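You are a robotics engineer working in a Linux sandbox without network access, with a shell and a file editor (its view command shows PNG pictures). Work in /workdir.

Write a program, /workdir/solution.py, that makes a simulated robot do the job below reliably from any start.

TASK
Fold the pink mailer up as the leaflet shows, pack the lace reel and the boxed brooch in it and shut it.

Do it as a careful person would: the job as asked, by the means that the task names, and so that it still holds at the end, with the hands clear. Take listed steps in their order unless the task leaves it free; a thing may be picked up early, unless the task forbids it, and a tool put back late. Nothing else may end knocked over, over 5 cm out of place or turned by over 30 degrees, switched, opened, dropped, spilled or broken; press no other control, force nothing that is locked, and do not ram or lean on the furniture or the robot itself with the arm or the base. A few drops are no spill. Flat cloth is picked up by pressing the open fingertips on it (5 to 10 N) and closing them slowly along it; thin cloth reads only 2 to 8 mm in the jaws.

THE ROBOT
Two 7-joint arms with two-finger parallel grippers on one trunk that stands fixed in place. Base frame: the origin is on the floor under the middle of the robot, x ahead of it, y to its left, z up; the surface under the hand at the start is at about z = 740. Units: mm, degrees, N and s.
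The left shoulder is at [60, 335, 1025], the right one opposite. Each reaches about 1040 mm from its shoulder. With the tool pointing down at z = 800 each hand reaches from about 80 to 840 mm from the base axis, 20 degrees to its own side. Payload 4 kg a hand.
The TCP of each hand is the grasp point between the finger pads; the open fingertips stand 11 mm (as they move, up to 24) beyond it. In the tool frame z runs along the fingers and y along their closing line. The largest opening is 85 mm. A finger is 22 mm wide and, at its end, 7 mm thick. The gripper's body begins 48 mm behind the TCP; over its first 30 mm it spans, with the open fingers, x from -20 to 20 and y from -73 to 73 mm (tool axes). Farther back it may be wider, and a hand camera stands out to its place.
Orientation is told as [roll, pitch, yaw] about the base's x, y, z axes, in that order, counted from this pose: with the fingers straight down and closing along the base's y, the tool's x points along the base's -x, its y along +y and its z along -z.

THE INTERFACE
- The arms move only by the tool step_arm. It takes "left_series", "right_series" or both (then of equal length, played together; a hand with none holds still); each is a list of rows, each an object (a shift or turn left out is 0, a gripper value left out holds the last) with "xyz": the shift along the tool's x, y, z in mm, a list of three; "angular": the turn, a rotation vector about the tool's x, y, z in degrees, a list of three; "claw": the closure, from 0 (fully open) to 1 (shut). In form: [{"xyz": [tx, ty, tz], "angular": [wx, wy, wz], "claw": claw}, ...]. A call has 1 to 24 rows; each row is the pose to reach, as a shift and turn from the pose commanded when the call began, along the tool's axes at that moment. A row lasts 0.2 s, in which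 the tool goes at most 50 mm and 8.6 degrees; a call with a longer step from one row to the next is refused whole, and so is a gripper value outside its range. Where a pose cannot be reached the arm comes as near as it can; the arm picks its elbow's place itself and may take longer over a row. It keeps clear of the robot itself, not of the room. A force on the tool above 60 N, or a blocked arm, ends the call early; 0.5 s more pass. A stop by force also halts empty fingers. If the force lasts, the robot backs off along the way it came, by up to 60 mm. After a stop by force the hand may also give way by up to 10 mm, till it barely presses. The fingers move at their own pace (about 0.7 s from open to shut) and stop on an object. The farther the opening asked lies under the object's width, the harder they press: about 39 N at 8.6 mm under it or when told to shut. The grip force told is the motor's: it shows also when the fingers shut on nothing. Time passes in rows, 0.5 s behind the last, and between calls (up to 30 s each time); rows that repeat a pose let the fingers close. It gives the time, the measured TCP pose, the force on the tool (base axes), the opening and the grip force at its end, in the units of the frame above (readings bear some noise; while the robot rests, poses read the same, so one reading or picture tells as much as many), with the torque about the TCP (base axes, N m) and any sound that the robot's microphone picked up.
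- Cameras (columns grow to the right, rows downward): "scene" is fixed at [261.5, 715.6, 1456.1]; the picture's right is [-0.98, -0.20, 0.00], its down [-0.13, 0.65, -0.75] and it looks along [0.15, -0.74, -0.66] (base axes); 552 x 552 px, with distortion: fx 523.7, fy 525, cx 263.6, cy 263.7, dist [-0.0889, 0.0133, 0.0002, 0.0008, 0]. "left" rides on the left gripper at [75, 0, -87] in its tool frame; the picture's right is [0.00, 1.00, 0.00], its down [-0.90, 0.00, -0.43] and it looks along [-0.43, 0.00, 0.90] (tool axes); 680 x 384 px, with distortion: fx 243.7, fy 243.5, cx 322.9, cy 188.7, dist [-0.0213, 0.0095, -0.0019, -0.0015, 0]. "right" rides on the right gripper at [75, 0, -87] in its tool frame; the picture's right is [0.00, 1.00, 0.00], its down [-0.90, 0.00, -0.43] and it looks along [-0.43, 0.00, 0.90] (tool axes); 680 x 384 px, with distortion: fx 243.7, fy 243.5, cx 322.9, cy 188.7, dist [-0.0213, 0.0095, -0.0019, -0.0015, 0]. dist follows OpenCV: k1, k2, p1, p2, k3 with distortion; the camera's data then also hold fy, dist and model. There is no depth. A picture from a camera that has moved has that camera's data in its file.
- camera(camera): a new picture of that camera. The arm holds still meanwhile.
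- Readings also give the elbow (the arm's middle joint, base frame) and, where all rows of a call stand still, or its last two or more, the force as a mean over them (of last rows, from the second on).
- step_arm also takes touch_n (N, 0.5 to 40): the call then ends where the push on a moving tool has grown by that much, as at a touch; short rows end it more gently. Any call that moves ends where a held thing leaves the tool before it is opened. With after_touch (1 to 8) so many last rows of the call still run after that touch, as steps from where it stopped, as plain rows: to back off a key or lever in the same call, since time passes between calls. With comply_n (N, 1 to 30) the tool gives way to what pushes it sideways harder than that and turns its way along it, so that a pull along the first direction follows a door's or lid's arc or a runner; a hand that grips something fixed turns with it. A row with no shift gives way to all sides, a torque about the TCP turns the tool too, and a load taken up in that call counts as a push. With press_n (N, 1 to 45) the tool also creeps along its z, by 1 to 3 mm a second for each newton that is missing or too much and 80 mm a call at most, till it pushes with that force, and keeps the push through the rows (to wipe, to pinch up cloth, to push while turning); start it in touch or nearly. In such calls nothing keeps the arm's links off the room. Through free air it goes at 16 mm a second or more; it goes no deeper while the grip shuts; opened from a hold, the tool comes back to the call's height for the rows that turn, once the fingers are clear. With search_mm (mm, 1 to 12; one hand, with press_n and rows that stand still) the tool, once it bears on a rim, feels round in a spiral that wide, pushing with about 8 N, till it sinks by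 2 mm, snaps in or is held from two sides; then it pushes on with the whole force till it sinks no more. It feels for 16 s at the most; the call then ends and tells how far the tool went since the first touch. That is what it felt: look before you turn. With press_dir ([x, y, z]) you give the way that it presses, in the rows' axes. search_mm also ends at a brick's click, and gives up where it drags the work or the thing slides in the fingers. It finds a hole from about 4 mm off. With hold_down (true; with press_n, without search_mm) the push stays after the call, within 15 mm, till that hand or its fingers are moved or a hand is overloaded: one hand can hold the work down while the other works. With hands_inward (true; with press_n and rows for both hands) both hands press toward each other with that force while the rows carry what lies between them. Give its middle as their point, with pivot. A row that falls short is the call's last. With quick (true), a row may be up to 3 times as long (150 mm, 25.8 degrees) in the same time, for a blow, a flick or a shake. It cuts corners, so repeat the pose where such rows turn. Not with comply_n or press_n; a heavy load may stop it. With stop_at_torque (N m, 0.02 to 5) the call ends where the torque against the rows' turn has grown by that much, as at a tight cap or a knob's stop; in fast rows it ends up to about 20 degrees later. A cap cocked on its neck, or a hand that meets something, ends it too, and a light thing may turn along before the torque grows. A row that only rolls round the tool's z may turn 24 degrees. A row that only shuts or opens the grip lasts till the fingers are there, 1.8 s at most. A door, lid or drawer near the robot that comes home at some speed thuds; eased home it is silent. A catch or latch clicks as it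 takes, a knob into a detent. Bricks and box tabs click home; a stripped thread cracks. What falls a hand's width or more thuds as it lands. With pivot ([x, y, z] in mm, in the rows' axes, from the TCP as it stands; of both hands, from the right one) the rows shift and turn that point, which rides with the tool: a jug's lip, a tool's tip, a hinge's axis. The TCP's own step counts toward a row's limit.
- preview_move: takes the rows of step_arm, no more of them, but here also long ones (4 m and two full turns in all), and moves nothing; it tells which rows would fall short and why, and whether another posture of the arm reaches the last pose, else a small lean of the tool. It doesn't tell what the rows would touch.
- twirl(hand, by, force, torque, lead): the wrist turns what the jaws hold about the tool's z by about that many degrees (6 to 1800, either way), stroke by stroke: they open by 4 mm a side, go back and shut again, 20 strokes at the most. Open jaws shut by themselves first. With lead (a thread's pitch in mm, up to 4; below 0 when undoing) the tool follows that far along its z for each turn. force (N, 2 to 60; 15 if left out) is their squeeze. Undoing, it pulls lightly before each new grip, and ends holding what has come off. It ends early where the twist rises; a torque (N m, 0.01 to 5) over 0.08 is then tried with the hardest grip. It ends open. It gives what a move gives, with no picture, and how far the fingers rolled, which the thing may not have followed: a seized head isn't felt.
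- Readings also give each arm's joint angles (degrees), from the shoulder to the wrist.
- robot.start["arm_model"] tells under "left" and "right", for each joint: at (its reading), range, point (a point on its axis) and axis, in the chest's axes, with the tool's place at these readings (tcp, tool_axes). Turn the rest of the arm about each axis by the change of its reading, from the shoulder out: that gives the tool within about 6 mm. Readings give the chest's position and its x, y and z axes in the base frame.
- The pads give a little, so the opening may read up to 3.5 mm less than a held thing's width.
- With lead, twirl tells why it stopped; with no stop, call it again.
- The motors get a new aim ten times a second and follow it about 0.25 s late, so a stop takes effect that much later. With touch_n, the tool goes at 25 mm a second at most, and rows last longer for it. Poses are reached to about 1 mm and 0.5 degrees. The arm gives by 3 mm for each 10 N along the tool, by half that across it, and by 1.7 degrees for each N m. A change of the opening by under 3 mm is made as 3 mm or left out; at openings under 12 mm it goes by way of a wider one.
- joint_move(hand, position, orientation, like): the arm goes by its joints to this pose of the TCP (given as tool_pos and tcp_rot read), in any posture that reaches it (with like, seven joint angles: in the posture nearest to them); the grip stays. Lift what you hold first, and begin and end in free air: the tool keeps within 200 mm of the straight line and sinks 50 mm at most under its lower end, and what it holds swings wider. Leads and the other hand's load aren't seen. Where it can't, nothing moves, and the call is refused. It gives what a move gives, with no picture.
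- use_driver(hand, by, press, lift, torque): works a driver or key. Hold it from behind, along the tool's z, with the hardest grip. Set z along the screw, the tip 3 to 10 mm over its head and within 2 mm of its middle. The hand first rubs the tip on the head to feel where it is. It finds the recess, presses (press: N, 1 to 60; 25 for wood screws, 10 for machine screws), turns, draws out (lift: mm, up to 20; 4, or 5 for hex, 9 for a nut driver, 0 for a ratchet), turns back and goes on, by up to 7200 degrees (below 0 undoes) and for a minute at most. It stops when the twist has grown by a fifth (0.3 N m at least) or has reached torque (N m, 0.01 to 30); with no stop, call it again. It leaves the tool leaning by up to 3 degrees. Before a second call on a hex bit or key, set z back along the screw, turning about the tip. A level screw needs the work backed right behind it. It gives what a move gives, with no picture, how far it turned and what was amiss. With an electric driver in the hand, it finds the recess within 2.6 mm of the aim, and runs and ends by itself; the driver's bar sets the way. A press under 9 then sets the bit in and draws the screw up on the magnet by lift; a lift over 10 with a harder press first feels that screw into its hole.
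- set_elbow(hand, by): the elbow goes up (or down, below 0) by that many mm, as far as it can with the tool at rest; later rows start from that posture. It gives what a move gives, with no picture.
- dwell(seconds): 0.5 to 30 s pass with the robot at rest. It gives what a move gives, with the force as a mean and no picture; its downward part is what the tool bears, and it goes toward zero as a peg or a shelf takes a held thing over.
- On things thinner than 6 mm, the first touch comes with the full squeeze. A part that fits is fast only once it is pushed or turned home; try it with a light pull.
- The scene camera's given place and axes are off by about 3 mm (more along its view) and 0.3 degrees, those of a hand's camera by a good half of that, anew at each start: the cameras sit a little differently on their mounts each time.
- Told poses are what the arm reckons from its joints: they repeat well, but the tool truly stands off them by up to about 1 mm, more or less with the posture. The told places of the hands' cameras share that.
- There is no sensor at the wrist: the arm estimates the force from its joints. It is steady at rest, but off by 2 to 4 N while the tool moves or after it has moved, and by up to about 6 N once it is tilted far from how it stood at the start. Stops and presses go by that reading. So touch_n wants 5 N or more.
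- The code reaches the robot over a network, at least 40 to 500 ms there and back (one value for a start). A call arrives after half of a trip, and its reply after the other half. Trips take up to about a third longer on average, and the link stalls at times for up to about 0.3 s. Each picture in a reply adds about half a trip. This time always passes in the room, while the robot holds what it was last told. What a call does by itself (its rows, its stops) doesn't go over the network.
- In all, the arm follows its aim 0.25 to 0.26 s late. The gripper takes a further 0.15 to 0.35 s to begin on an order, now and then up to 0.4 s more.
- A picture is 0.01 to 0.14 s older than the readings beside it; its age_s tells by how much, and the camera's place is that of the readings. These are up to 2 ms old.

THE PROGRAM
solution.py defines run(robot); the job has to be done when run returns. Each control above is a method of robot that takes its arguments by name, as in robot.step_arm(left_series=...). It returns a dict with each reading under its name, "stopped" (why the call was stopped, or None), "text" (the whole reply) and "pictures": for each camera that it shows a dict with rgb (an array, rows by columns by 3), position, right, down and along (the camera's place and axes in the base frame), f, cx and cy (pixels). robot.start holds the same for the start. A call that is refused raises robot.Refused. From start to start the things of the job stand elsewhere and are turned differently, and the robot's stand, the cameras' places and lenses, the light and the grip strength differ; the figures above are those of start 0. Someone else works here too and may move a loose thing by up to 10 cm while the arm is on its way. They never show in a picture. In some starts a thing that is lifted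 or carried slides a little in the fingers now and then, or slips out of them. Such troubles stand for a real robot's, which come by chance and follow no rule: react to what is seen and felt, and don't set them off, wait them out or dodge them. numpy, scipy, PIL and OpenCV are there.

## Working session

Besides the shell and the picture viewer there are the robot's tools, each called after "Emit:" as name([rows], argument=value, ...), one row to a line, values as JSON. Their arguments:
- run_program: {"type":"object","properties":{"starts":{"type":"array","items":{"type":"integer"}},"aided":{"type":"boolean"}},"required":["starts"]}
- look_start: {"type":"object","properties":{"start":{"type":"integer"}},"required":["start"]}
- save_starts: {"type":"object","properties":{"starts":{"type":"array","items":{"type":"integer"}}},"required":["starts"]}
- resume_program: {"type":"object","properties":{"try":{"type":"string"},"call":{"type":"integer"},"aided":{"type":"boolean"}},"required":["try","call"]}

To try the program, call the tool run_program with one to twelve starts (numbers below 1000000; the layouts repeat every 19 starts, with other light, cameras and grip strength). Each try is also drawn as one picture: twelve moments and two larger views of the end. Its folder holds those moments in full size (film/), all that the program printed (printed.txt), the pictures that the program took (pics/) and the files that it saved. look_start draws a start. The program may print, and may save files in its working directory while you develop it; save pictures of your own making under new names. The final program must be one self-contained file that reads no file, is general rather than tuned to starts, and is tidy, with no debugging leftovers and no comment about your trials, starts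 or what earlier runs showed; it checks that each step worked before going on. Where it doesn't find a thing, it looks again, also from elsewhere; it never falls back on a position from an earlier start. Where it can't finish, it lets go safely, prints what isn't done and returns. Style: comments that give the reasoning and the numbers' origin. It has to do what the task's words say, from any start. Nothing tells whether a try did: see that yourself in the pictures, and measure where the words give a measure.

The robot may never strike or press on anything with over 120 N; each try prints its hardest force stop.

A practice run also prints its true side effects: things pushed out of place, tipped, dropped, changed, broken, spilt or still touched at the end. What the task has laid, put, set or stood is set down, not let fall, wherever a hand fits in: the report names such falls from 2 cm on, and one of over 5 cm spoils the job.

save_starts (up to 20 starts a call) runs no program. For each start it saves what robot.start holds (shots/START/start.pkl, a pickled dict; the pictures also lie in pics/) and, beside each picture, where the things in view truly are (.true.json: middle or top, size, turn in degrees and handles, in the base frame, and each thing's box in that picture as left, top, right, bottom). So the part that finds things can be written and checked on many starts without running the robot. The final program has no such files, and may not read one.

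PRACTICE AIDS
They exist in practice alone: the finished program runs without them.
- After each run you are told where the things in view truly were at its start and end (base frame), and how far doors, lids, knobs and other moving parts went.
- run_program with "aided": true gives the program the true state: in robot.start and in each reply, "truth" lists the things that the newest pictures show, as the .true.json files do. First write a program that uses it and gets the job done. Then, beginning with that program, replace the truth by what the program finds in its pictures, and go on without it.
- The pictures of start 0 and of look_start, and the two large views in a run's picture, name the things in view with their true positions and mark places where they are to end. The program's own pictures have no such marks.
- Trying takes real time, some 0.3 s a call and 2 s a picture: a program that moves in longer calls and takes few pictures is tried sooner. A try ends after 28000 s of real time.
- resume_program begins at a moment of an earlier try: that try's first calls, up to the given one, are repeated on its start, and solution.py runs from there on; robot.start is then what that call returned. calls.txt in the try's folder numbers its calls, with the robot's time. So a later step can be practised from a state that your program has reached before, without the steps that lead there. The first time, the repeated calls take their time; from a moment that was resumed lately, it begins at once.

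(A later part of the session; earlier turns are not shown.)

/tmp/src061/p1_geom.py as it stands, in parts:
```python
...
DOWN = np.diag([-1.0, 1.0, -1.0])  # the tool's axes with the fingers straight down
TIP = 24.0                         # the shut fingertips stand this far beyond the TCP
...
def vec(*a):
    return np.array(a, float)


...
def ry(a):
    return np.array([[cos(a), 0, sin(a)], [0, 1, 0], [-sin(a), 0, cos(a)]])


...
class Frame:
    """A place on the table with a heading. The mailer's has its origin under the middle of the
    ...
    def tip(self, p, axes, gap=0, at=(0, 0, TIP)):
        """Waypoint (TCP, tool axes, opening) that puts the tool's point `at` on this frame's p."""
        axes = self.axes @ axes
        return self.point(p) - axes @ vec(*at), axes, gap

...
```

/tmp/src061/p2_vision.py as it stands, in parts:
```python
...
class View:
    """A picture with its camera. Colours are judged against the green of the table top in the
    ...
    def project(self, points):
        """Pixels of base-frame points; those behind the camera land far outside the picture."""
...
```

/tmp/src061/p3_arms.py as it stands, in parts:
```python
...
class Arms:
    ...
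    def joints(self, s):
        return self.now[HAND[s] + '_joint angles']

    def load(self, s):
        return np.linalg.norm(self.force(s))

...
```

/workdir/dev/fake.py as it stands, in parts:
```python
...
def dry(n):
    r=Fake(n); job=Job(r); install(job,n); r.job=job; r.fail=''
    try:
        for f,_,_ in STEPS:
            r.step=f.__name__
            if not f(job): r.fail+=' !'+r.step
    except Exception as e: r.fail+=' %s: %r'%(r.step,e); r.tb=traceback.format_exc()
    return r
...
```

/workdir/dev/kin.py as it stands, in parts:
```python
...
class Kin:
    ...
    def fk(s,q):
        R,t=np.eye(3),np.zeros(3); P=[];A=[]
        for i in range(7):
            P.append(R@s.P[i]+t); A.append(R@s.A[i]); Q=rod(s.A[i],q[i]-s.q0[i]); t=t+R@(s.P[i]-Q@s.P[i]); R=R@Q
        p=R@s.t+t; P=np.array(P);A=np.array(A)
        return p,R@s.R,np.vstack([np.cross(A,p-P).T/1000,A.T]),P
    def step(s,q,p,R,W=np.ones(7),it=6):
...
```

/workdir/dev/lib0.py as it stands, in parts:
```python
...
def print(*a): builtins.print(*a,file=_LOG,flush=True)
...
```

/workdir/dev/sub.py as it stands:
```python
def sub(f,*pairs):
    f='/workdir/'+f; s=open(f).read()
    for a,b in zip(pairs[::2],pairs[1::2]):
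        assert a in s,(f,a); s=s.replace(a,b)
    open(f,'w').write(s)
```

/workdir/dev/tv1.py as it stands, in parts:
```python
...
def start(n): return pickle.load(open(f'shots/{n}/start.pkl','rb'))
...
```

```bash
cd /workdir; sed -n '/== let_go/,/== pack_brooch/p' runs/062_start19/log.txt | cut -c1-200
```

```text
== let_go_of_box done; call 101; frame [433.4  -5.1   1.3] err [ 0.4 -1.1  0.3]
102 t222 pick_up:1119 l F1,0,2 e1 g85    
   fit round 0.87 [365. 315.   0.] [366.0, 316.0, 749.0]
104 t224 pick_up:1119 l F0,0,1 e1 g85    
   fit round 0.83 [365. 315.   0.] [366.0, 316.0, 749.0]
106 t225 pick_up:1125 l F0,0,1 e1 g85    
107 t227 pick_up:1126 l F0,0,2 e0 g85    
108 t229 pick_up:1127 l F0,0,3 e1 g53    
109 t234 pack:1150 l F-2,0,0 e1 g53    
110 t235 pack:1153 l F-1,0,0 e1 g53    
111 t236 pack:1159 l F-1,0,-1 e1 g62    
112 t239 pack:1160 l F-1,0,-1 e1 g85    
   fit round 0.90 [453.4  19.9   0. ] [454.0, 20.0, 752.0]
114 t242 pack:1163 l F-2,-4,0 e1 g0    
== pack_reel done; call 114; frame [433.4  -5.1   1.3] err [ 0.4 -1.1  0.3]
    lace reel true [21.4 23.6 12. ] -134.0 0 seen [20.5 24.6  0. ] 0.0
    boxed brooch true [ -11.8 -334.8    9. ] 124.0 0 seen [ -14.9 -336.7    0. ] 33.0
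115 t245 pick_up:1119 r F0,1,0 e2 g85    
   fit square 0.84 [ 427. -340.   35.] [427.0, -339.0, 749.0]
117 t246 pick_up:1119 r F-1,0,0 e2 g85    
   fit square 0.64 [ 384. -384.   35.] [384.0, -383.0, 749.0]
119 t248 pick_up:1121 r F0,1,0 e2 g85    
!! pack_brooch did not work
120 t249 pick_up:1119 r F0,0,-1 e2 g85    
   fit square 0.86 [ 363. -407.   37.] [363.0, -406.0, 749.0]
122 t250 pick_up:1121 r F0,0,-1 e2 g85    
!! pack_brooch did not work
123 t251 pick_up:1119 r F0,0,0 e2 g85    
   fit square 0.85 [ 363. -407.   37.] [363.0, -406.0, 749.0]
125 t253 pick_up:1119 r F0,0,0 e3 g85    
   fit square 0.79 [ 363. -407.   37.] [363.0, -406.0, 749.0]
127 t255 pick_up:1125 r F-1,-1,0 e2 g85    
128 t256 pick_up:1126 r F-1,0,0 e3 g85    
129 t259 pick_up:1127 r F-1,0,0 e2 g54    
130 t263 pack:1150 r F-1,0,-1 e0 g54    
131 t264 pack:1153 r F-1,0,-1 e0 g54    
132 t265 pack:1159 r F-1,0,0 e0 g63    
133 t268 pack:1160 r F-1,0,-1 e1 g85    
   fit square 0.88 [422.4 -40.1  -1. ] [422.0, -38.0, 752.0]
135 t272 pack:1163 r F3,-1,-1 e1 g0    
== pack_brooch done; call 135; frame [433.4  -5.1   1.3] err [ 0.4 -1.1  0.3]
```

```bash
cd /workdir; python - <<'E'
import pickle
for d in ('062_start28','062_start19'):
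  R=pickle.load(open('runs/%s/record.pkl'%d,'rb')); J=pickle.load(open('runs/%s/joints.pkl'%d,'rb'))
  T={n:o['time'] for n,_,_,o in J}
  for r in R:
    if r[0]!='sight' and (r[0]<6 or 99<r[0]<130):
        print(r[0],T.get(r[0]-1),[(r[2][k]['centre'],r[2][k]['yaw'],r[2][k]['tilt']) for k in ('lace reel','boxed brooch')])
E
ls runs/062_start28/pics | tail -30 | tr '\n' ' '; sed -n 100,116p runs/062_start28/calls.txt | cut -c1-150
```

```text
4 23.9 [([332.0, 230.0, 749.0], -20.0, 0), ([375.0, -456.0, 749.0], -81.0, 0)]
5 None [([332.0, 230.0, 749.0], -20.0, 0), ([375.0, -456.0, 749.0], -81.0, 0)]
100 202.8 [([332.0, 230.0, 749.0], -20.0, 0), ([375.0, -456.0, 749.0], -81.0, 0)]
101 None [([332.0, 230.0, 749.0], -20.0, 0), ([375.0, -456.0, 749.0], -81.0, 0)]
103 206.0 [([332.0, 230.0, 749.0], -20.0, 0), ([375.0, -456.0, 749.0], -81.0, 0)]
105 207.1 [([312.0, 258.0, 749.0], -18.0, 0), ([375.0, -456.0, 749.0], -81.0, 0)]
112 215.3 [([325.0, 255.0, 749.0], 14.0, 180), ([375.0, -456.0, 749.0], -81.0, 0)]
115 217.2 [([325.0, 255.0, 749.0], 14.0, 180), ([375.0, -456.0, 749.0], -81.0, 0)]
117 218.4 [([325.0, 255.0, 749.0], 14.0, 180), ([375.0, -456.0, 749.0], -81.0, 0)]
125 231.8 [([454.0, -69.0, 752.0], -44.0, 180), ([375.0, -456.0, 749.0], -81.0, 0)]
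128 238.7 [([454.0, -69.0, 752.0], -44.0, 180), ([375.0, -456.0, 749.0], -81.0, 0)]
4 29.4 [([366.0, 316.0, 749.0], -76.0, 0), ([427.0, -339.0, 749.0], 124.0, 0)]
5 None [([366.0, 316.0, 749.0], -76.0, 0), ([427.0, -339.0, 749.0], 124.0, 0)]
100 218.7 [([366.0, 316.0, 749.0], -76.0, 0), ([427.0, -339.0, 749.0], 124.0, 0)]
101 None [([366.0, 316.0, 749.0], -76.0, 0), ([427.0, -339.0, 749.0], 124.0, 0)]
103 222.4 [([366.0, 316.0, 749.0], -76.0, 0), ([427.0, -339.0, 749.0], 124.0, 0)]
105 223.9 [([366.0, 316.0, 749.0], -76.0, 0), ([427.0, -339.0, 749.0], 124.0, 0)]
113 238.6 [([454.0, 20.0, 752.0], -134.0, 0), ([427.0, -339.0, 749.0], 124.0, 0)]
116 244.8 [([454.0, 20.0, 752.0], -134.0, 0), ([427.0, -339.0, 749.0], 124.0, 0)]
118 246.4 [([454.0, 20.0, 752.0], -134.0, 0), ([384.0, -383.0, 749.0], 127.0, 0)]
121 249.1 [([454.0, 20.0, 752.0], -134.0, 0), ([363.0, -406.0, 749.0], 127.0, 0)]
124 251.4 [([454.0, 20.0, 752.0], -134.0, 0), ([363.0, -406.0, 749.0], 127.0, 0)]
126 253.1 [([454.0, 20.0, 752.0], -134.0, 0), ([363.0, -406.0, 749.0], 127.0, 0)]
129_left.json 129_left.png 131_left.json 131_left.png 138_left.json 138_left.png 142_left.json 142_left.png 144_left.json 144_left.png 153_left.json 153_left.png 156_right.json 156_right.png 158_right.json 158_right.png 167_right.json 167_right.png 171_left.json 171_left.png 172_right.json 172_right.png 190_right.json 190_right.png 197_right.json 197_right.png 209_left.json 209_left.png 210_right.json 210_right.png 100 202.9 s camera
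101 203.0 s camera
102 206.0 s step_arm
103 206.1 s camera
104 207.1 s step_arm
105 207.2 s camera
106 208.0 s step_arm
107 209.7 s step_arm
108 211.9 s step_arm
109 213.4 s step_arm
110 214.6 s step_arm
111 215.3 s step_arm
112 215.4 s camera
113 216.2 s step_arm
114 217.2 s step_arm
115 217.2 s camera
116 218.4 s step_arm
```

```bash
cd /workdir; cat dev/fake.py; python - <<'E'
import pickle,numpy as np
for d in ('062_start35','062_start19','062_start28'):
  J=pickle.load(open('runs/%s/joints.pkl'%d,'rb'))
  for n,name,kw,o in J:
    if n in (12,15,20,23):
        print(d,n,[(np.round(o[h+'_joint angles']).astype(int).tolist(),np.round(o[h+'_elbow']).astype(int).tolist(),np.round(o[h+'_tool_pos']).astype(int).tolist()) for h in ('left','right')])
E
```

```text
"""Kinematic dry run of the whole job: python dev/fake.py [layouts] [+extra.py] [-v]"""
import glob,json,sys,traceback,warnings
exec(open('/workdir/dev/kin.py').read())
exec(''.join(open(f).read() for f in sorted(glob.glob('/workdir/src/p*.py'))))
np.set_printoptions(suppress=True,precision=0,linewidth=220)
EDGES=[230,280,180,330,380,280,330,330,280,230,330,330,280,330,380,330,230,230,280]
def truth(n):
    T={}
    for f in glob.glob(f'/workdir/shots/{n}/pics/*.true.json'):
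        for t in json.load(open(f))['things']: T[t['name']]=t
    return T
def segdist(a,b,c,d):
    t=np.linspace(0,1,9)[:,None]; return np.linalg.norm((a+t*(b-a))[:,None]-(c+t*(d-c)),axis=2).min()
class Fake:
    class Refused(Exception): pass
    def __init__(s,n):
        S=pickle.load(open(f'/workdir/shots/{n}/start.pkl','rb')); s.K={h:Kin(h) for h in HAND.values()}
        s.q={h:np.radians(S[h+'_joint angles']) for h in s.K}; s.cmd={h:s.K[h].fk(s.q[h])[:2] for h in s.K}; s.g={h:85 for h in s.K}; s.t=0; s.rows=[]; s.jm=''; s.step=''
        s.start=dict(s.reply(),pictures={})
    def reply(s):
        o={'stopped':None,'text':'','heard':'click','time':s.t}
        for h in s.K:
            p,R,_,P=s.K[h].fk(s.q[h])
            o.update({h+'_tool_pos':p,h+'_tcp_rot':Rot.from_matrix(R@DOWN.T).as_euler('xyz',degrees=True),h+'_force':[0,0,0],h+'_finger_gap':s.g[h],h+'_finger_force':20,h+'_joint angles':np.degrees(s.q[h]),h+'_elbow':P[3]})
        return o
    def note(s):
        fr=[f for f in traceback.extract_stack() if f.filename=='<string>' and f.name not in ('move','play','press','grip','release')][-1]
        r={'step':s.step,'line':'%s:%d'%(fr.name,fr.lineno)}
        for h in s.K:
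            p,R,_,P=s.K[h].fk(s.q[h]); r[h]=(np.degrees(s.q[h]),P[3],P[5],p,np.linalg.norm(p-s.cmd[h][0])+3*np.degrees(Rot.from_matrix(R.T@s.cmd[h][1]).magnitude()),R)
        s.rows.append(r)
    def step_arm(s,left_series=None,right_series=None,**k):
        S={h:v for h,v in (('left',left_series),('right',right_series)) if v}; c0=dict(s.cmd)
        for i in range(len(list(S.values())[0])):
            for h,v in S.items():
                p,R=c0[h]; r=v[i]; new=(p+R@r['xyz'],R@Rot.from_rotvec(r['angular'],degrees=True).as_matrix())
                old=s.cmd[h]; rv=Rot.from_matrix(old[1].T@new[1]).as_rotvec()
                assert np.linalg.norm(new[0]-old[0])<=50 and np.degrees(np.linalg.norm(rv))<=8.6,'row too long'
                for f in (.5,1): s.q[h]=s.K[h].step(s.q[h],old[0]+f*(new[0]-old[0]),old[1]@Rot.from_rotvec(f*rv).as_matrix())
                s.cmd[h]=new
                if 'claw' in r: s.g[h]=85*(1-r['claw'])
            s.t+=.2; s.note()
        s.t+=.8
        return s.reply()
    def dwell(s,seconds): s.t+=seconds; return s.reply()
    def joint_move(s,hand,position,orientation,like):
        q0=s.q[hand]; s.cmd[hand]=(vec(*position),Rot.from_euler('xyz',orientation,degrees=True).as_matrix()@DOWN)
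        s.q[hand]=s.K[hand].step(np.radians(like),*s.cmd[hand],it=100); s.t+=15; s.jm+=' %s:%s%s'%(s.step[:9],hand[0],'!' if q0[5]>0 else ''); s.note(); return s.reply()
    def set_elbow(s,hand,by):
        K=s.K[hand]; q=s.q[hand]; z1=K.fk(q)[3][3][2]+by
        for _ in range(400):
            _,_,J,P=K.fk(q); nv=np.linalg.svd(J)[2][-1]*.02; dz=K.fk(q+nv)[3][3][2]-P[3][2]
            q2=K.step(q+nv*np.sign(dz*by),*s.cmd[hand]); z=K.fk(q2)[3][3][2]
            if (z-P[3][2])*np.sign(by)<.05 or (z-z1)*by>0: break
            q=q2
        s.q[hand]=q; s.t+=2; s.note(); return s.reply()
class Seen: pass
def install(job,n):
    T=truth(n); m=T['pink mailer']; blank=Frame(*m['centre'][:2],wrap(m['yaw']+90))
    items={k:Frame(*T[v]['centre'][:2],wrap(T[v]['yaw'],90) if k=='square' else 0) for k,v in ITEM_NAME.items()}
    G=globals(); job.arms.view=lambda s:None; job.tuck_shows=lambda *a:False
    G['find_blank']=lambda v:job.frame or blank; G['find_table_edge']=lambda v:vec(0,EDGES[n]); G['find_items']=lambda v:items
    def sighting(v,frame,angles,free=None,sway=0):
        r=Seen(); r.frame,r.angles,r.support=frame,dict(angles),500; return r
    G['Sighting']=sighting; G['calibrate']=lambda v,f:(job.arms.mounts,f,900)
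    G['fit_item']=lambda v,x,y,z,shape,reach=0:(1,Frame(x,y,items[shape].yaw))
    job.arms.gap=lambda s:{'hold_wing':6,'roll_side':9,'pick_up':53,'fold_wing':3}.get(traceback.extract_stack()[-2].name,3)
    Arms.miss=lambda self,s:0; Arms.settle=lambda self,s:self.strained.discard(s)
    if 'take_posture' in Arms.__dict__ and not hasattr(Arms,'_tp'):
        Arms._tp=Arms.take_posture
        def tp(self,s,w,j): self._tp(s,w,j); self.aim[s]=w[:2]
        Arms.take_posture=tp
def dry(n):
    r=Fake(n); job=Job(r); install(job,n); r.job=job; r.fail=''
    try:
        for f,_,_ in STEPS:
            r.step=f.__name__
            if not f(job): r.fail+=' !'+r.step
    except Exception as e: r.fail+=' %s: %r'%(r.step,e); r.tb=traceback.format_exc()
    return r
def report(n):
    r=dry(n); j=r.job; T=truth(n); y0=T['pink mailer']['centre'][1]; out='%d edge %d y0 %d lifter %d closer %d t%.0f%s'%(n,EDGES[n],y0,j.lifter,j.closer,r.t,r.fail+r.jm[20:])
    steps=list(dict.fromkeys(x['step'] for x in r.rows)); bad=[]
    for st in steps:
        R=[x for x in r.rows if x['step']==st]; t=''
        for s,h in HAND.items():
            Q=np.array([x[h][0] for x in R]); E=np.array([x[h][1] for x in R]); W=np.array([x[h][2] for x in R]); M=np.array([x[h][4] for x in R]); lim=np.degrees(r.K[h].lim)
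            mg=np.minimum(Q-lim[:,0],lim[:,1]-Q).min(0); ey=max((s*E[:,1]).max(),(s*W[:,1]).max()); wall=(780+s*y0)-ey
            u=''
            if (wall<WALL and (s==RIGHT or BOTH)) or VERB: u+=' wall%.0f'%wall
            if E[:,2].min()<860 or VERB: u+=' ez%.0f'%E[:,2].min()
            if M.max()>2: u+=' MISS%.0f@%s'%(M.max(),R[M.argmax()]['line'])
            if mg.min()<3: u+=' lim%s'%(np.flatnonzero(mg<3)+1)
            if VERB: u+=' J%s'%Q[-1]
            if u: t+=' %s:%s'%(h[0],u)
        d=min(min(segdist(x['left'][a],x['left'][a+1] if a==1 else x['left'][3]-110*x['left'][5][:,2],x['right'][b],x['right'][b+1] if b==1 else x['right'][3]-110*x['right'][5][:,2]) for a in (1,2) for b in (1,2)) for x in R[::2])
        if d<115: t+=' ARMS%.0f'%d
        if t: bad.append(st+t)
    return out+''.join(('\n   ' if VERB else ' | ')+b for b in bad)
VERB='-v' in sys.argv; BOTH='-b' in sys.argv; WALL=110
for a in sys.argv[1:]:
    if a[0]=='+': exec(open(a[1:]).read())
if __name__=='__main__':
    from multiprocessing import Pool
    ns=[int(a) for a in sys.argv[1:] if a.isdigit()] or range(19)
    for o in Pool().imap(report,ns): print(o)
062_start35 12 [([19, 27, 49, 137, 119, -69, -15], [249, 274, 1397], [331, 215, 889]), ([29, 27, 45, 134, 114, -66, -23], [237, -241, 1396], [344, -156, 889])]
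062_start35 15 [([29, 59, 29, 94, 118, -80, -18], [381, 161, 1238], [424, 57, 769]), ([98, 41, 26, 129, 153, -11, -50], [26, -52, 1339], [187, 0, 741])]
062_start35 20 [([11, 27, 28, 125, 125, -63, 62], [250, 298, 1399], [376, 196, 889]), ([102, 30, 60, 113, 148, -55, -24], [23, -117, 1386], [250, 2, 894])]
062_start35 23 [([25, 45, 15, 131, 87, -48, 81], [333, 208, 1321], [347, 60, 768]), ([98, 41, 26, 129, 151, -11, -48], [27, -53, 1340], [188, -2, 742])]
062_start19 12 [([27, 29, 49, 133, 116, -70, -20], [250, 240, 1390], [346, 177, 888]), ([23, 26, 48, 138, 116, -67, -17], [239, -262, 1399], [332, -194, 889])]
062_start19 15 [([99, 41, 28, 133, 137, -9, -33], [24, 56, 1342], [185, 24, 742]), ([31, 59, 28, 93, 116, -79, -20], [374, -148, 1238], [422, -32, 770])]
062_start19 20 [([103, 28, 62, 117, 149, -54, -23], [24, 131, 1394], [249, 21, 894]), ([15, 27, 28, 125, 123, -62, 60], [247, -285, 1399], [375, -174, 889])]
062_start19 23 [([99, 41, 27, 133, 143, -9, -39], [25, 56, 1342], [183, 20, 741]), ([29, 45, 15, 131, 84, -48, 81], [325, -192, 1321], [343, -41, 769])]
062_start28 12 [([38, 27, 41, 133, 107, -62, -29], [219, 215, 1397], [349, 95, 888]), ([10, 31, 54, 133, 126, -75, -10], [277, -298, 1384], [331, -276, 889])]
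062_start28 15 [([96, 43, 22, 118, 170, -18, -68], [36, 41, 1329], [187, -56, 740]), ([24, 59, 31, 97, 120, -81, -12], [394, -191, 1240], [421, -120, 769])]
062_start28 20 [([97, 33, 49, 104, 151, -57, -33], [39, 98, 1376], [250, -60, 893]), ([3, 28, 30, 123, 131, -67, 66], [259, -325, 1396], [374, -258, 891])]
062_start28 23 [([96, 43, 21, 118, 173, -18, -71], [37, 41, 1330], [186, -58, 740]), ([16, 45, 17, 135, 93, -50, 88], [348, -255, 1322], [344, -123, 769])]
```

```bash
cd /workdir; python - <<'E'
import cv2,numpy as np
a=[cv2.imread('runs/062_start35/film/%s.png'%n) for n in ('03_61s','04_73s')]
cv2.imwrite('v/a.png',np.hstack(a)); print(a[0].shape)
E
```

```text
(400, 640, 3)
```

View /workdir/v/a.png

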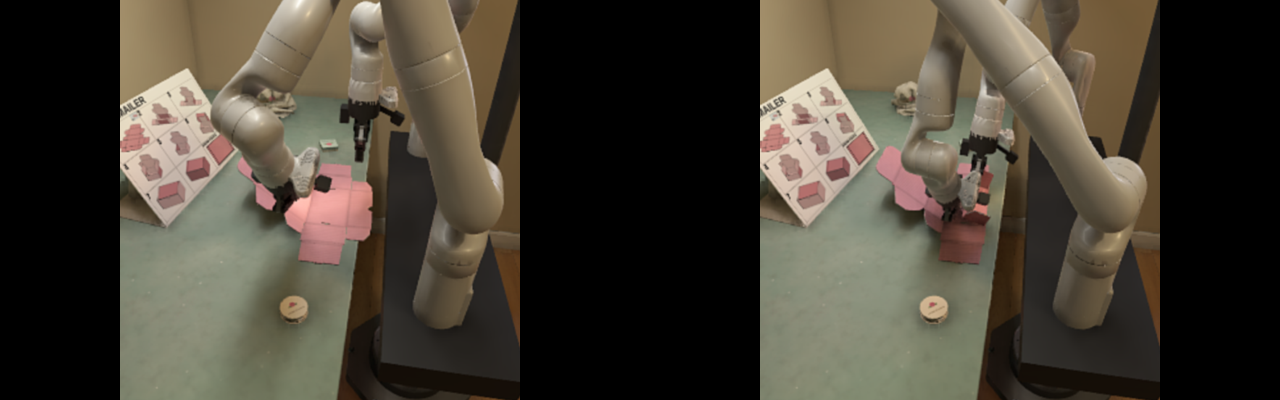

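```bash
cd /workdir; cat dev/kin.py; sed -n 1,75p src/p2_vision.py; python - <<'E'
import cv2,numpy as np
a=[cv2.imread('shots/%d/pics/'%n+[f for f in __import__('os').listdir('shots/%d/pics'%n) if f.endswith('scene.png')][0]) for n in (0,2,9,16)]
cv2.imwrite('v/a.png',np.vstack([np.hstack(a[:2]),np.hstack(a[2:])])); print([i.shape for i in a])
E
```

```text
import pickle,numpy as np
from scipy.spatial.transform import Rotation as Rot
_M=pickle.load(open('/workdir/shots/0/start.pkl','rb'))['arm_model']
CH=np.array([0,0,1025.])
def rod(a,t):
    K=np.array([[0,-a[2],a[1]],[a[2],0,-a[0]],[-a[1],a[0],0]]); return np.eye(3)+np.sin(t)*K+(1-np.cos(t))*K@K
class Kin:
    def __init__(s,h):
        m=_M[h]; s.q0=np.radians(m['at']); s.P=np.array(m['point'])+CH; s.A=np.array(m['axis']); s.A/=np.linalg.norm(s.A,axis=1)[:,None]
        s.t=np.array(m['tcp'])+CH; s.R=Rot.from_matrix(np.array(m['tool_axes']).T).as_matrix(); s.lim=np.radians(m['range'])
    def fk(s,q):
        R,t=np.eye(3),np.zeros(3); P=[];A=[]
        for i in range(7):
            P.append(R@s.P[i]+t); A.append(R@s.A[i]); Q=rod(s.A[i],q[i]-s.q0[i]); t=t+R@(s.P[i]-Q@s.P[i]); R=R@Q
        p=R@s.t+t; P=np.array(P);A=np.array(A)
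        return p,R@s.R,np.vstack([np.cross(A,p-P).T/1000,A.T]),P
    def step(s,q,p,R,W=np.ones(7),it=6):
        for _ in range(it):
            p0,R0,J,P=s.fk(q); e=np.r_[(p-p0)/1000,Rot.from_matrix(R@R0.T).as_rotvec()]
            if np.abs(e).max()<2e-4: break
            w=W.copy()
            for k in range(3):
                d=(w[:,None]*J.T)@np.linalg.solve((J*w)@J.T+1e-6*np.eye(6),e); d*=min(1,.3/np.abs(d).max())
                bad=((q+d>s.lim[:,1])&(d>0)|(q+d<s.lim[:,0])&(d<0))&(w>0)
                if not bad.any(): break
                w[bad]=0
            q=np.clip(q+d,*s.lim.T)
        return q

# ---------------------------------------------------------------------------------------------
# Vision
# ---------------------------------------------------------------------------------------------

class View:
    """A picture with its camera. Colours are judged against the green of the table top in the
    same picture, since exposure and colour cast differ between cameras."""

    def __init__(self, picture, mount=np.zeros(6)):
        self.told = (np.asarray(picture['position'], float),
                     np.array([picture[k] for k in ('right', 'down', 'along')], float))
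        self.remount(mount)
        self.focal = vec(picture['f'], picture.get('fy', picture['f']))
        self.centre = vec(picture['cx'], picture['cy'])
        self.lens = picture.get('dist', np.zeros(5))
        self.rgb = cv2.GaussianBlur(np.asarray(picture['rgb'], np.float32), (0, 0), 0.7)
        red, self.green, blue = np.moveaxis(self.rgb, -1, 0)
        # The table is the greenest large thing in any view; the grippers are darker than 45.
        lit = self.green > min(45, np.median(self.green))
        ratio = red / (self.green + 1)
        table = np.median(self.rgb[lit & (ratio <= np.percentile(ratio[lit], 5) + 0.08)], 0) + 1
        # Zero on the table in light or shade, and linear in the pixel, so blur doesn't shift edges.
        self.red = red - self.green * float(table[0] / table[1])
        self.redness = self.red / (self.green + 10)
        yellowness = (self.green * float(table[2] / table[1]) - blue) / (self.green + 10)
        # Redness is 0 +- 0.04 on the table, about 0.15 on white and 0.35 or more on the card (less
        # where red is overexposed). The wooden floor is as red as the card, but much yellower.
        self.table = (self.redness < 0.075) & (self.green > 0.33 * table[1])
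        self.pink = ((self.redness > np.where(red > 240, 0.1, 0.22)) & (red > 0.4 * table[0])
                     & (yellowness < 0.1 * self.redness))

    def remount(self, mount):
        """Correct the told place by a shift along and a turn about the camera's own axes."""
        self.position = self.told[0] + mount[:3] @ self.told[1]
        self.axes = rx(mount[3]) @ ry(mount[4]) @ rz(mount[5]) @ self.told[1]

    def project(self, points):
        """Pixels of base-frame points; those behind the camera land far outside the picture."""
        p = (np.asarray(points, float) - self.position) @ self.axes.T
        x, y = np.moveaxis(p[..., :2] / np.maximum(p[..., 2:], 5.0), -1, 0)
        k1, k2, p1, p2, k3 = self.lens
        r2 = x * x + y * y
        near = np.minimum(1.0, 3.0 / (r2 + 1e-9))  # the lens model ends at the picture's corners
        r2 = r2 * near
        radial = 1 + r2 * (k1 + r2 * (k2 + r2 * k3))
        u = x * radial + 2 * p1 * x * y * near + p2 * (r2 + 2 * x * x * near)
        v = y * radial + p1 * (r2 + 2 * y * y * near) + 2 * p2 * x * y * near
        return np.clip(np.stack([u, v], -1) * self.focal + self.centre, -8000, 8000)

    def sample(self, image, pixels):
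        """The image at these pixels (a 2-d array of them); 0 outside the picture."""
        return cv2.remap(np.asarray(image, np.float32), pixels.astype(np.float32), None, cv2.INTER_LINEAR)

    def plan(self, image, x, y, z):
        """The image as it lies on the level plane at height z, at these grids of x and y."""
        return self.sample(image, self.project(np.dstack([x, y, np.full(x.shape, z)])))


def rings_of(pixels):
    return np.split(pixels, np.cumsum([len(p) for _, p in RIMS])[:-1])


def cover(view, pixels, scale):
    """Mask of what the mailer with these rim pixels covers, at this scale of the picture."""
    mask = np.zeros([int(scale * n) for n in view.green.shape], np.uint8)
    rings = rings_of(pixels)
    for upper, lower in zip(rings[::2], rings[1::2]):
        hull = cv2.convexHull(np.round(8 * scale * np.vstack([upper, lower])).astype(np.int32))
        cv2.fillConvexPoly(mask, hull, 1, shift=3)
    return mask


def silhouette(view, pixels):
    """Which of the rim's pixels lie on the mailer's silhouette, and their outward normals."""
[(552, 552, 3), (552, 552, 3), (552, 552, 3), (552, 552, 3)]
```

View /workdir/v/a.png

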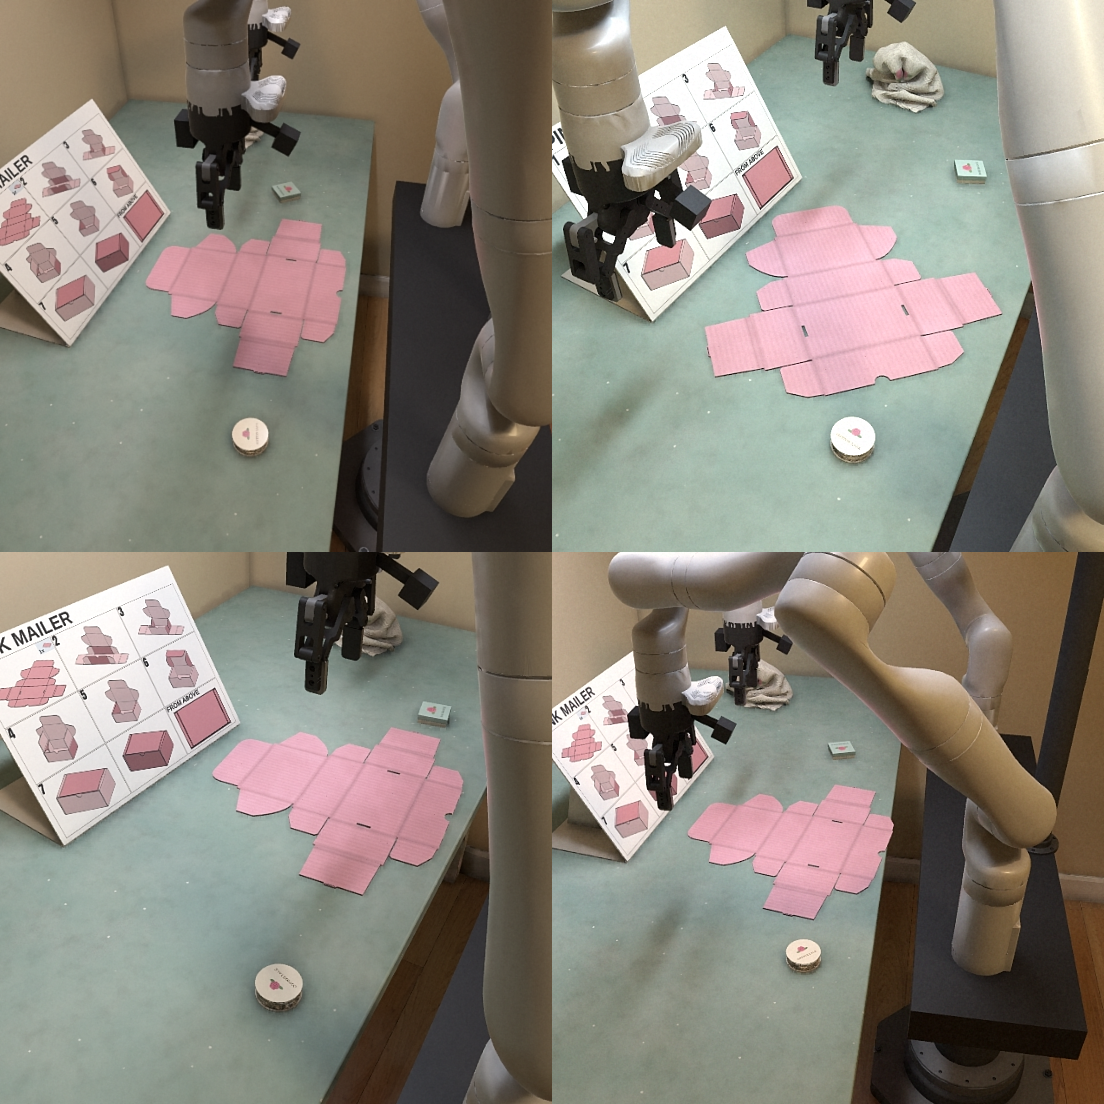

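```bash
cd /workdir; cat > /tmp/m.py <<'E'
import pickle,glob
exec(''.join(open(f).read() for f in sorted(glob.glob('src/p[12]*.py'))))
S=pickle.load(open('shots/16/start.pkl','rb')); v=View(S['pictures']['scene'])
from scipy.optimize import least_squares
for px in ((490,293),(480,280),(503,283)):
    print(least_squares(lambda p:v.project(vec(p[0],p[1],745))-px,[0,0]).x)
for z in (900,1100,1250): print(z,v.project(vec(-35,0,z)))
im=S['pictures']['scene']['rgb'][...,::-1].copy()
for z in range(750,1400,40):
  for x in (-60,-15):
    cv2.circle(im,tuple(int(c) for c in v.project(vec(x,0,z))),1,(0,255,255),-1)
cv2.imwrite('v/a.png',cv2.resize(im[:330,380:],None,fx=2.5,fy=2.5))
E
python /tmp/m.py
```

```text
[-54.69614153  14.32592681]
[-39.08800185 -27.58729036]
[-83.8269083 -24.6806943]
900 [493.32521882 218.79622163]
1100 [513.917564   115.58694357]
1250 [531.10364863  25.96516807]
```

View /workdir/v/a.png

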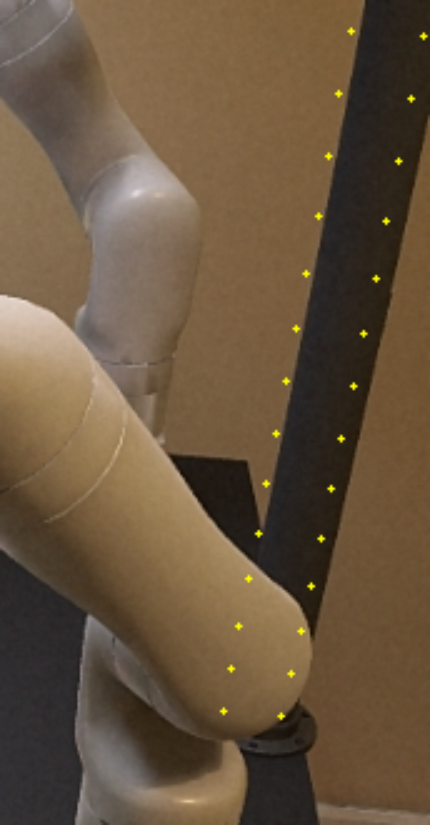

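```bash
cd /workdir
python - <<'E'
exec(open('dev/sub.py').read())
sub('dev/fake.py',"            if E[:,2].min()<860","            mast=np.hypot(E[:,0]+46,E[:,1]).min()\n            if mast<140: u+=' mast%.0f'%mast\n            if E[:,2].min()<860")
E
time python dev/fake.py
```

```text
0 edge 230 y0 -24 lifter 1 closer 1 t307 | crease_back l: mast76 | fold_front l: mast69 | pack_reel l: mast87 | tuck_in l: lim[6] | shut_lid l: lim[6]
1 edge 280 y0 30 lifter 1 closer 1 t323 hold_lid:l! | crease_back l: mast83 | fold_front l: mast78 | second_roll l: mast137
2 edge 180 y0 73 lifter 1 closer 1 t340 first_ear:r! second_ea:l | place_blank l: lim[4] r: lim[4] | crease_back l: mast67 lim[4 5] | fold_front l: mast54 lim[4] r: lim[4] | hold_back_wall l: MISS3@hold_back_wall:876 lim[4] r: wall-10 MISS136@hold_back_wall:888 lim[4] | move_in r: wall-17 | second_roll l: mast134 | pack_reel l: mast114
3 edge 330 y0 31 lifter -1 closer 1 t322 hold_lid:l! | crease_back r: mast99 | fold_front r: mast105
4 edge 380 y0 -117 lifter 1 closer 1 t308 | crease_back l: mast96 | fold_front l: mast105 | hold_lid r: lim[6] | fold_wing r: lim[6] | tuck_in l: lim[6] | shut_lid l: lim[6]
5 edge 280 y0 -24 lifter -1 closer 1 t308 | crease_back r: mast93 | fold_front r: mast84 | pack_reel l: mast87 | tuck_in l: lim[6] | shut_lid l: lim[6]
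6 edge 330 y0 -63 lifter 1 closer 1 t307 | crease_back l: mast86 | fold_front l: mast91 | pack_reel l: mast112 | tuck_in l: lim[6] | shut_lid l: lim[6]
7 edge 330 y0 -148 lifter 1 closer 1 t333 hold_lid:l! | crease_back l: mast72 | fold_front l: mast80 | second_roll l: mast126 | let_go_of_box l: mast135 | hold_lid r: lim[6] | fold_wing r: lim[6]
8 edge 280 y0 -64 lifter 1 closer 1 t309 | crease_back l: mast50 | fold_front l: mast47 | second_roll l: mast109 | let_go_of_box l: mast118 | pack_reel l: mast100 | hold_lid r: lim[6] | fold_wing r: lim[6] | tuck_in l: lim[6] | shut_lid l: lim[6]
9 edge 230 y0 -171 lifter 1 closer 1 t308 | crease_back l: mast40 | fold_front l: mast36 | hold_back_wall r: lim[4] | second_roll l: mast113 | let_go_of_box l: mast121 | pack_reel l: mast112 | hold_lid r: lim[6] | fold_wing r: lim[6] | tuck_in l: lim[6] | shut_lid l: lim[6]
10 edge 330 y0 -13 lifter 1 closer 1 t322 hold_lid:l! | crease_back l: mast95 | fold_front l: mast101
11 edge 330 y0 93 lifter -1 closer 1 t322 hold_lid:l! | crease_back r: mast81 | fold_front r: mast88 | second_roll r: mast135
12 edge 280 y0 -80 lifter 1 closer 1 t322 hold_lid:l! | crease_back l: mast51 | fold_front l: mast49 | second_roll l: mast107 | let_go_of_box l: mast116 | hold_lid r: lim[6] | fold_wing r: lim[6]
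13 edge 330 y0 12 lifter 1 closer 1 t307 | crease_back l: mast78 | fold_front l: mast84 | second_roll l: mast134 | pack_reel l: mast114 | tuck_in l: lim[6] | shut_lid l: lim[6]
14 edge 380 y0 -11 lifter -1 closer 1 t308 | crease_back r: mast117 | fold_front r: mast125 | tuck_in l: lim[6] | shut_lid l: lim[6]
15 edge 330 y0 -109 lifter 1 closer 1 t307 | crease_back l: mast63 | fold_front l: mast72 | second_roll l: mast119 | let_go_of_box l: mast129 | pack_reel l: mast110 | hold_lid r: lim[6] | fold_wing r: lim[6] | tuck_in l: lim[6] | shut_lid l: lim[6]
16 edge 230 y0 75 lifter -1 closer 1 t308 | crease_back r: mast67 | fold_front r: mast61 | second_roll r: mast137 | pack_reel l: mast82 lim[4] | tuck_in l: lim[6] | shut_lid l: lim[6]
17 edge 230 y0 -170 lifter 1 closer 1 t323 hold_lid:l! | crease_back l: mast28 | fold_front l: mast25 | hold_back_wall r: lim[4] | second_roll l: mast103 | let_go_of_box l: mast112 | hold_lid r: lim[6] | fold_wing r: lim[6]
18 edge 280 y0 60 lifter 1 closer 1 t322 hold_lid:l! | crease_back l: mast100 | fold_front l: mast91
real	0m32.132s
user	1m0.642s
sys	0m0.446s
```

```bash
cd /workdir; cat > /tmp/t1.py <<'E'
import sys; sys.argv=['x']
exec(open('/workdir/dev/fake.py').read().split("if __name__")[0])
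n=17
r=dry(n)
h='left'
last=None
for x in r.rows:
    if x['step'] in ('place_blank','crease_back','fold_front','hold_back_wall'):
        if last and last['line']!=x['line']: print(last['line'],last[h][0],last[h][1],last[h][2])
        last=x
E
python /tmp/t1.py; grep -l set_elbow runs/*/calls.txt; python - <<'E'
import pickle,numpy as np,glob
for d in glob.glob('/workdir/runs/058*'):
  try: J=pickle.load(open(d+'/joints.pkl','rb'))
  except Exception: continue
  for i,(n,name,kw,o) in enumerate(J):
    if name=='set_elbow':
        h=kw['hand']; p=J[i-1][3]; print(kw,p[h+'_joint angles'],p[h+'_elbow'],'->',o[h+'_joint angles'],o[h+'_elbow'],o['time']-p['time'],o['text'][:100].replace('\n',' '))
E
```

```text
runs/058_start0/calls.txt
```

```bash
cd /workdir; sed -i 's/^last=None/last=None;print(r.fail,len(r.rows))/' /tmp/t1.py; python /tmp/t1.py; grep -n -i "elbow" runs/058_start0/log.txt runs/058_start0/printed.txt | head -20 | cut -c1-200
```

```text
 837
runs/058_start0/log.txt:20:left_elbow: [93.0, 481.0, 1416.1]
runs/058_start0/log.txt:34:left_elbow: [93.0, 481.0, 1416.1]
runs/058_start0/log.txt:57:left_elbow: [124.2, 503.1, 1403.1]
runs/058_start0/log.txt:65:right_elbow: [475.9, -325.0, 961.1]
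```

```bash
cd /workdir; cat > dev/trace.py <<'E'
"""trace.py layout hand step,step [+extra.py]"""
import sys; sys.path.insert(0,'/workdir/dev')
import fake,numpy as np
r=fake.dry(int(sys.argv[1])); h=sys.argv[2]; R=[x for x in r.rows if x['step'] in sys.argv[3].split(',')]; print(r.fail); m=1e9
for x,nx in zip(R,R[1:]+[{'line':0}]):
    m=min(m,np.hypot(x[h][1][0]+46,x[h][1][1]))
    if x['line']!=nx['line']: print(x['line'],x[h][0],x[h][1],x[h][2],'mast%.0f'%m); m=1e9
E
python dev/trace.py 17 left crease_back,fold_front,hold_back_wall; sed -n 1,70p runs/058_start0/log.txt | grep -i "joint angles\|elbow\|^[0-9]" | cut -c1-150 | head -50
```

```text
crease_back:814 [108.  49.  38. 113. 145. -28. -50.] [ -32.   25. 1299.] [ 112.  -88. 1044.] mast28
crease_back:816 [108.  49.  38. 113. 145. -28. -50.] [ -32.   25. 1299.] [ 112.  -88. 1044.] mast28
crease_back:817 [115.  43.  51. 111. 155. -36. -55.] [ -57.   66. 1332.] [ 118.  -88. 1121.] mast32
crease_back:818 [100.  31.  48.  97. 155. -63. -44.] [  30.  111. 1383.] [ 225.  -88. 1238.] mast77
crease_back:820 [ 86.  36.  46.  89. 152. -66. -34.] [  86.   77. 1361.] [ 321.  -88. 1233.] mast134
crease_back:822 [ 97.  35.  46.  99. 151. -59. -40.] [  39.   88. 1369.] [ 240.  -88. 1203.] mast108
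fold_front:838 [109.  49.  39. 113. 143. -28. -48.] [ -37.   24. 1297.] [ 112.  -88. 1044.] mast25
fold_front:840 [109.  49.  39. 113. 143. -28. -48.] [ -37.   24. 1297.] [ 112.  -88. 1044.] mast25
fold_front:841 [107.  44.  44. 111. 148. -34. -47.] [ -20.   43. 1322.] [ 148.  -88. 1091.] mast29
fold_front:842 [ 81.  36.  27. 116. 136. -22. -20.] [ 106.   84. 1363.] [ 248.  -19. 1102.] mast74
fold_front:844 [ 76.  39.  22. 115. 133. -18. -15.] [ 133.   72. 1349.] [ 261.  -19. 1077.] mast177
fold_front:846 [ 63.  16.  37. 134. 113. -39. -16.] [ 120.  228. 1429.] [ 291.  183. 1169.] mast125
hold_back_wall:876 [ 16.  67.  24. 117.  92. -90. -19.] [ 435.  227. 1186.] [435. 339. 893.] mast287
hold_back_wall:879 [ 16.  67.  24. 117.  92. -90. -19.] [ 435.  227. 1186.] [435. 339. 893.] mast531
hold_back_wall:880 [ 23.  66.  20. 116.  84. -87. -22.] [ 418.  186. 1193.] [435. 279. 893.] mast500
hold_back_wall:881 [ 29.  67.  18. 132.  69. -88.  11.] [ 401.  148. 1190.] [342. 255. 901.] mast471
hold_back_wall:882 [ 28.  69.  18. 127.  70. -88.   8.] [ 411.  153. 1175.] [363. 259. 883.] mast476
pinched:854 [ 28.  69.  18. 127.  70. -88.   8.] [ 411.  153. 1175.] [363. 259. 883.] mast482
hold_back_wall:888 [ 28.  69.  18. 127.  70. -88.   8.] [ 411.  153. 1175.] [363. 259. 883.] mast482
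left_joint angles: [-73.9, 22.3, -75.4, 95.8, 22.0, 79.1, 175.2]
left_elbow: [93.0, 481.0, 1416.1]
left_joint angles: [-73.9, 22.3, -75.4, 95.8, 22.0, 79.1, 175.2]
left_elbow: [93.0, 481.0, 1416.1]
left_joint angles: [-66.2, 26.8, -88.3, 98.7, 27.2, 81.5, 153.7]
left_elbow: [124.2, 503.1, 1403.1]
right_joint angles: [2.9, 99.4, -128.9, 37.8, 81.7, 117.2, 175.7]
right_elbow: [475.9, -325.0, 961.1]
```

```bash
cd /workdir; cat > /tmp/t2.py <<'E'
import sys; sys.path.insert(0,'/workdir/dev'); sys.argv=['x']
from fake import *
K=Kin('left')
for x0,y0 in ((314,-10),(314,-115),(464,-10)):
    f=Frame(x0,y0,0); p,R,_=f.tip((-128,26,70),ry(-12)@DOWN,at=(-11,0,TIP))
    q=K.step(np.radians([100,41,28,130,145,-15,-40.]),p,R,it=100); print(x0,y0); prev=None
    for i in range(130):
        _,_,J,P=K.fk(q); nv=np.linalg.svd(J)[2][-1]
        if prev is None: nv*=np.sign(K.fk(q+.01*nv)[3][3][0]-P[3][0])
        else: nv*=np.sign(nv@prev)
        prev=nv
        if i%13==0: print('  ',np.degrees(q),P[3])
        q=K.step(q+.03*nv,p,R)
E
python /tmp/t2.py
```

```text
314 -10
   [119.  30.  51. 129. 155. -29. -51.] [ -39.  137. 1386.]
   [112.  27.  40. 129. 168. -27. -64.] [  -7.  145. 1397.]
   [106.  26.  33. 129. 176. -26. -73.] [  14.  150. 1403.]
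   [106.  26.  32. 129. 177. -26. -74.] [  16.  151. 1403.]
   [107.  26.  33. 129. 175. -26. -72.] [  11.  150. 1402.]
   [107.  26.  33. 129. 175. -26. -72.] [  11.  150. 1402.]
   [106.  26.  33. 129. 176. -26. -73.] [  14.  150. 1403.]
   [106.  26.  33. 129. 176. -26. -73.] [  14.  150. 1403.]
   [106.  26.  32. 129. 177. -26. -74.] [  16.  151. 1403.]
   [107.  26.  33. 129. 175. -26. -72.] [  11.  150. 1402.]
314 -115
   [116.  40.  49. 110. 153. -41. -55.] [ -54.   81. 1344.]
   [109.  36.  37. 110. 165. -38. -66.] [ -16.   90. 1362.]
   [102.  34.  26. 110. 176. -37. -77.] [  17.   96. 1372.]
   [103.  34.  27. 110. 175. -37. -76.] [  14.   96. 1371.]
   [102.  34.  26. 110. 176. -37. -77.] [  17.   96. 1372.]
   [103.  34.  27. 110. 175. -37. -76.] [  14.   96. 1371.]
   [102.  34.  26. 110. 176. -37. -77.] [  17.   96. 1372.]
   [103.  34.  27. 110. 175. -37. -76.] [  14.   96. 1371.]
   [102.  34.  26. 110. 176. -37. -77.] [  17.   96. 1372.]
   [103.  34.  27. 110. 175. -37. -76.] [  14.   96. 1371.]
464 -10
   [ 88.  33.  42. 120. 156. -29. -32.] [  76.  101. 1377.]
   [ 80.  30.  31. 120. 169. -27. -44.] [ 102.  120. 1387.]
   [ 75.  29.  24. 119. 177. -27. -52.] [ 118.  132. 1392.]
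   [ 77.  29.  25. 119. 175. -27. -51.] [ 114.  129. 1391.]
   [ 76.  29.  24. 119. 176. -27. -52.] [ 116.  130. 1391.]
   [ 75.  29.  24. 119. 177. -27. -52.] [ 118.  132. 1392.]
   [ 77.  29.  25. 119. 175. -27. -51.] [ 114.  129. 1391.]
   [ 76.  29.  24. 119. 176. -27. -52.] [ 116.  130. 1391.]
   [ 75.  29.  24. 119. 177. -27. -52.] [ 118.  132. 1392.]
   [ 77.  29.  25. 119. 175. -27. -51.] [ 114.  129. 1391.]
```

```bash
cd /workdir; sed -i 's/\[100,41,28,130,145,-15,-40.\]/[100,30,28,130,-5,25,110.]/; s/i%13==0/i%16==0/; s/(-128,26,70)/(-60,26,230)/; s/ry(-12)@DOWN/DOWN/' /tmp/t2.py; python /tmp/t2.py; grep -n "take_posture" runs/06[12]*/log.txt | cut -c1-170
```

```text
314 -10
   [ 85.  11.  31. 105.  -6.  65. 128.] [  73.  245. 1437.]
   [ 68.  11.  11. 105.  -2.  65. 123.] [  94.  258. 1438.]
   [ 51.  11. -10. 104.   2.  65. 118.] [ 115.  270. 1438.]
   [ 35.  13. -30. 104.   7.  65. 113.] [ 140.  282. 1435.]
   [ 20.  17. -51. 103.  14.  66. 105.] [ 175.  296. 1428.]
   [ 10.  25. -69. 103.  24.  70.  94.] [ 228.  311. 1410.]
   [  6.  35. -85. 103.  36.  77.  81.] [ 298.  318. 1372.]
   [  7.  48. -99. 103.  47.  88.  68.] [ 367.  305. 1312.]
   [  12.   61. -111.  103.   56.  101.   56.] [ 419.  268. 1236.]
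314 -115
   [ 85.  24.  27.  88. -11.  71. 124.] [  82.  159. 1409.]
   [ 71.  23.   7.  88.  -3.  70. 116.] [ 118.  178. 1413.]
   [ 57.  24. -14.  87.   6.  70. 108.] [ 156.  193. 1411.]
   [ 44.  27. -34.  87.  15.  71. 100.] [ 198.  206. 1403.]
   [ 33.  32. -54.  86.  26.  75.  90.] [ 248.  215. 1383.]
   [ 27.  41. -72.  86.  39.  81.  79.] [ 305.  216. 1348.]
   [ 25.  51. -88.  86.  51.  91.  69.] [ 359.  203. 1292.]
   [  27.   63. -104.   86.   63.  104.   60.] [ 397.  173. 1222.]
   [  32.   73. -117.   86.   72.  117.   54.] [ 409.  133. 1156.]
464 -10
   [ 62.  24.  28.  88. -12.  71. 148.] [ 146.  180. 1409.]
   [ 48.  23.   7.  88.  -3.  70. 140.] [ 173.  212. 1413.]
   [ 34.  24. -13.  87.   6.  70. 132.] [ 201.  241. 1411.]
   [ 21.  27. -34.  87.  15.  71. 123.] [ 235.  269. 1403.]
   [ 11.  32. -53.  86.  26.  75. 114.] [ 277.  297. 1384.]
   [  4.  41. -71.  86.  39.  81. 103.] [ 329.  321. 1349.]
   [  2.  51. -88.  86.  51.  91.  92.] [ 384.  330. 1294.]
   [   4.   63. -103.   86.   63.  104.   83.] [ 431.  318. 1224.]
   [   8.   73. -117.   86.   73.  117.   77.] [ 458.  286. 1156.]
runs/061_start3/log.txt:2:2 t11 take_posture:606 l F0,-1,0 e13 g85 J[ 43  24  39  87 164 -93  -2] r F-1,1,-1 e0 g85 J[  0  18 -42  93  12  74 137]    
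runs/061_start3/log.txt:3:3 t23 take_posture:606 l F0,0,0 e0 g85 r F-2,2,1 e73 g85 J[ 43  24  39  87 164 -93  -2]    
runs/061_start4/log.txt:2:2 t14 take_posture:606 l F3,0,1 e98 g85 J[ 43  24  40  87 164 -93  -1] r F1,0,1 e1 g85 J[   8   13   43   98   -9   72 -143]    
runs/061_start4/log.txt:3:3 t27 take_posture:606 l F1,0,0 e1 g85 r F0,0,-1 e297 g85 J[ 44  24  41  87 163 -93  -1]    
runs/061_start4/log.txt:148:135 t320 take_posture:606 l F-2,0,0 e0 g0 J[ 23  43  29 118  92 -68 -28] r F2,-1,0 e1 g0    
runs/062_start19/log.txt:2:2 t12 take_posture:606 l F0,-2,-1 e83 g85 J[ 44  24  40  87 164 -93  -1] r F-1,0,0 e0 g85 J[-56  21 -78 102  21  74 154]    
runs/062_start19/log.txt:3:3 t29 take_posture:606 l F0,0,-1 e0 g85 r F0,-1,-1 e114 g85 J[ 43  24  40  86 164 -93  -2]    
runs/062_start28/log.txt:2:2 t12 take_posture:606 l F1,-2,-2 e228 g85 J[ 44  24  42  87 163 -93  -1] r F0,0,0 e0 g85 J[ -11   17   33   92  -10   74 -134]    
runs/062_start28/log.txt:3:3 t24 take_posture:606 l F0,-1,-1 e0 g85 r F1,0,0 e371 g85 J[ 43  24  39  87 164 -93  -2]    
runs/062_start33/log.txt:2:2 t17 take_posture:606 l F0,0,-1 e18 g85 J[ 44  24  41  87 163 -93  -1] r F1,1,2 e1 g85 J[-34  21 -70  99  20  74 140]    
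runs/062_start33/log.txt:3:3 t29 take_posture:606 l F-2,1,0 e0 g85 r F0,0,1 e16 g85 J[ 44  24  41  87 163 -93  -1]    
runs/062_start35/log.txt:2:2 t12 take_posture:606 l F-1,1,-1 e58 g85 J[ 44  24  41  87 163 -93  -1] r F1,0,0 e1 g85 J[  5  18 -37  92  11  74 136]    
runs/062_start35/log.txt:3:3 t24 take_posture:606 l F-1,1,1 e0 g85 r F2,0,0 e88 g85 J[ 43  24  40  86 164 -93  -2]    
```

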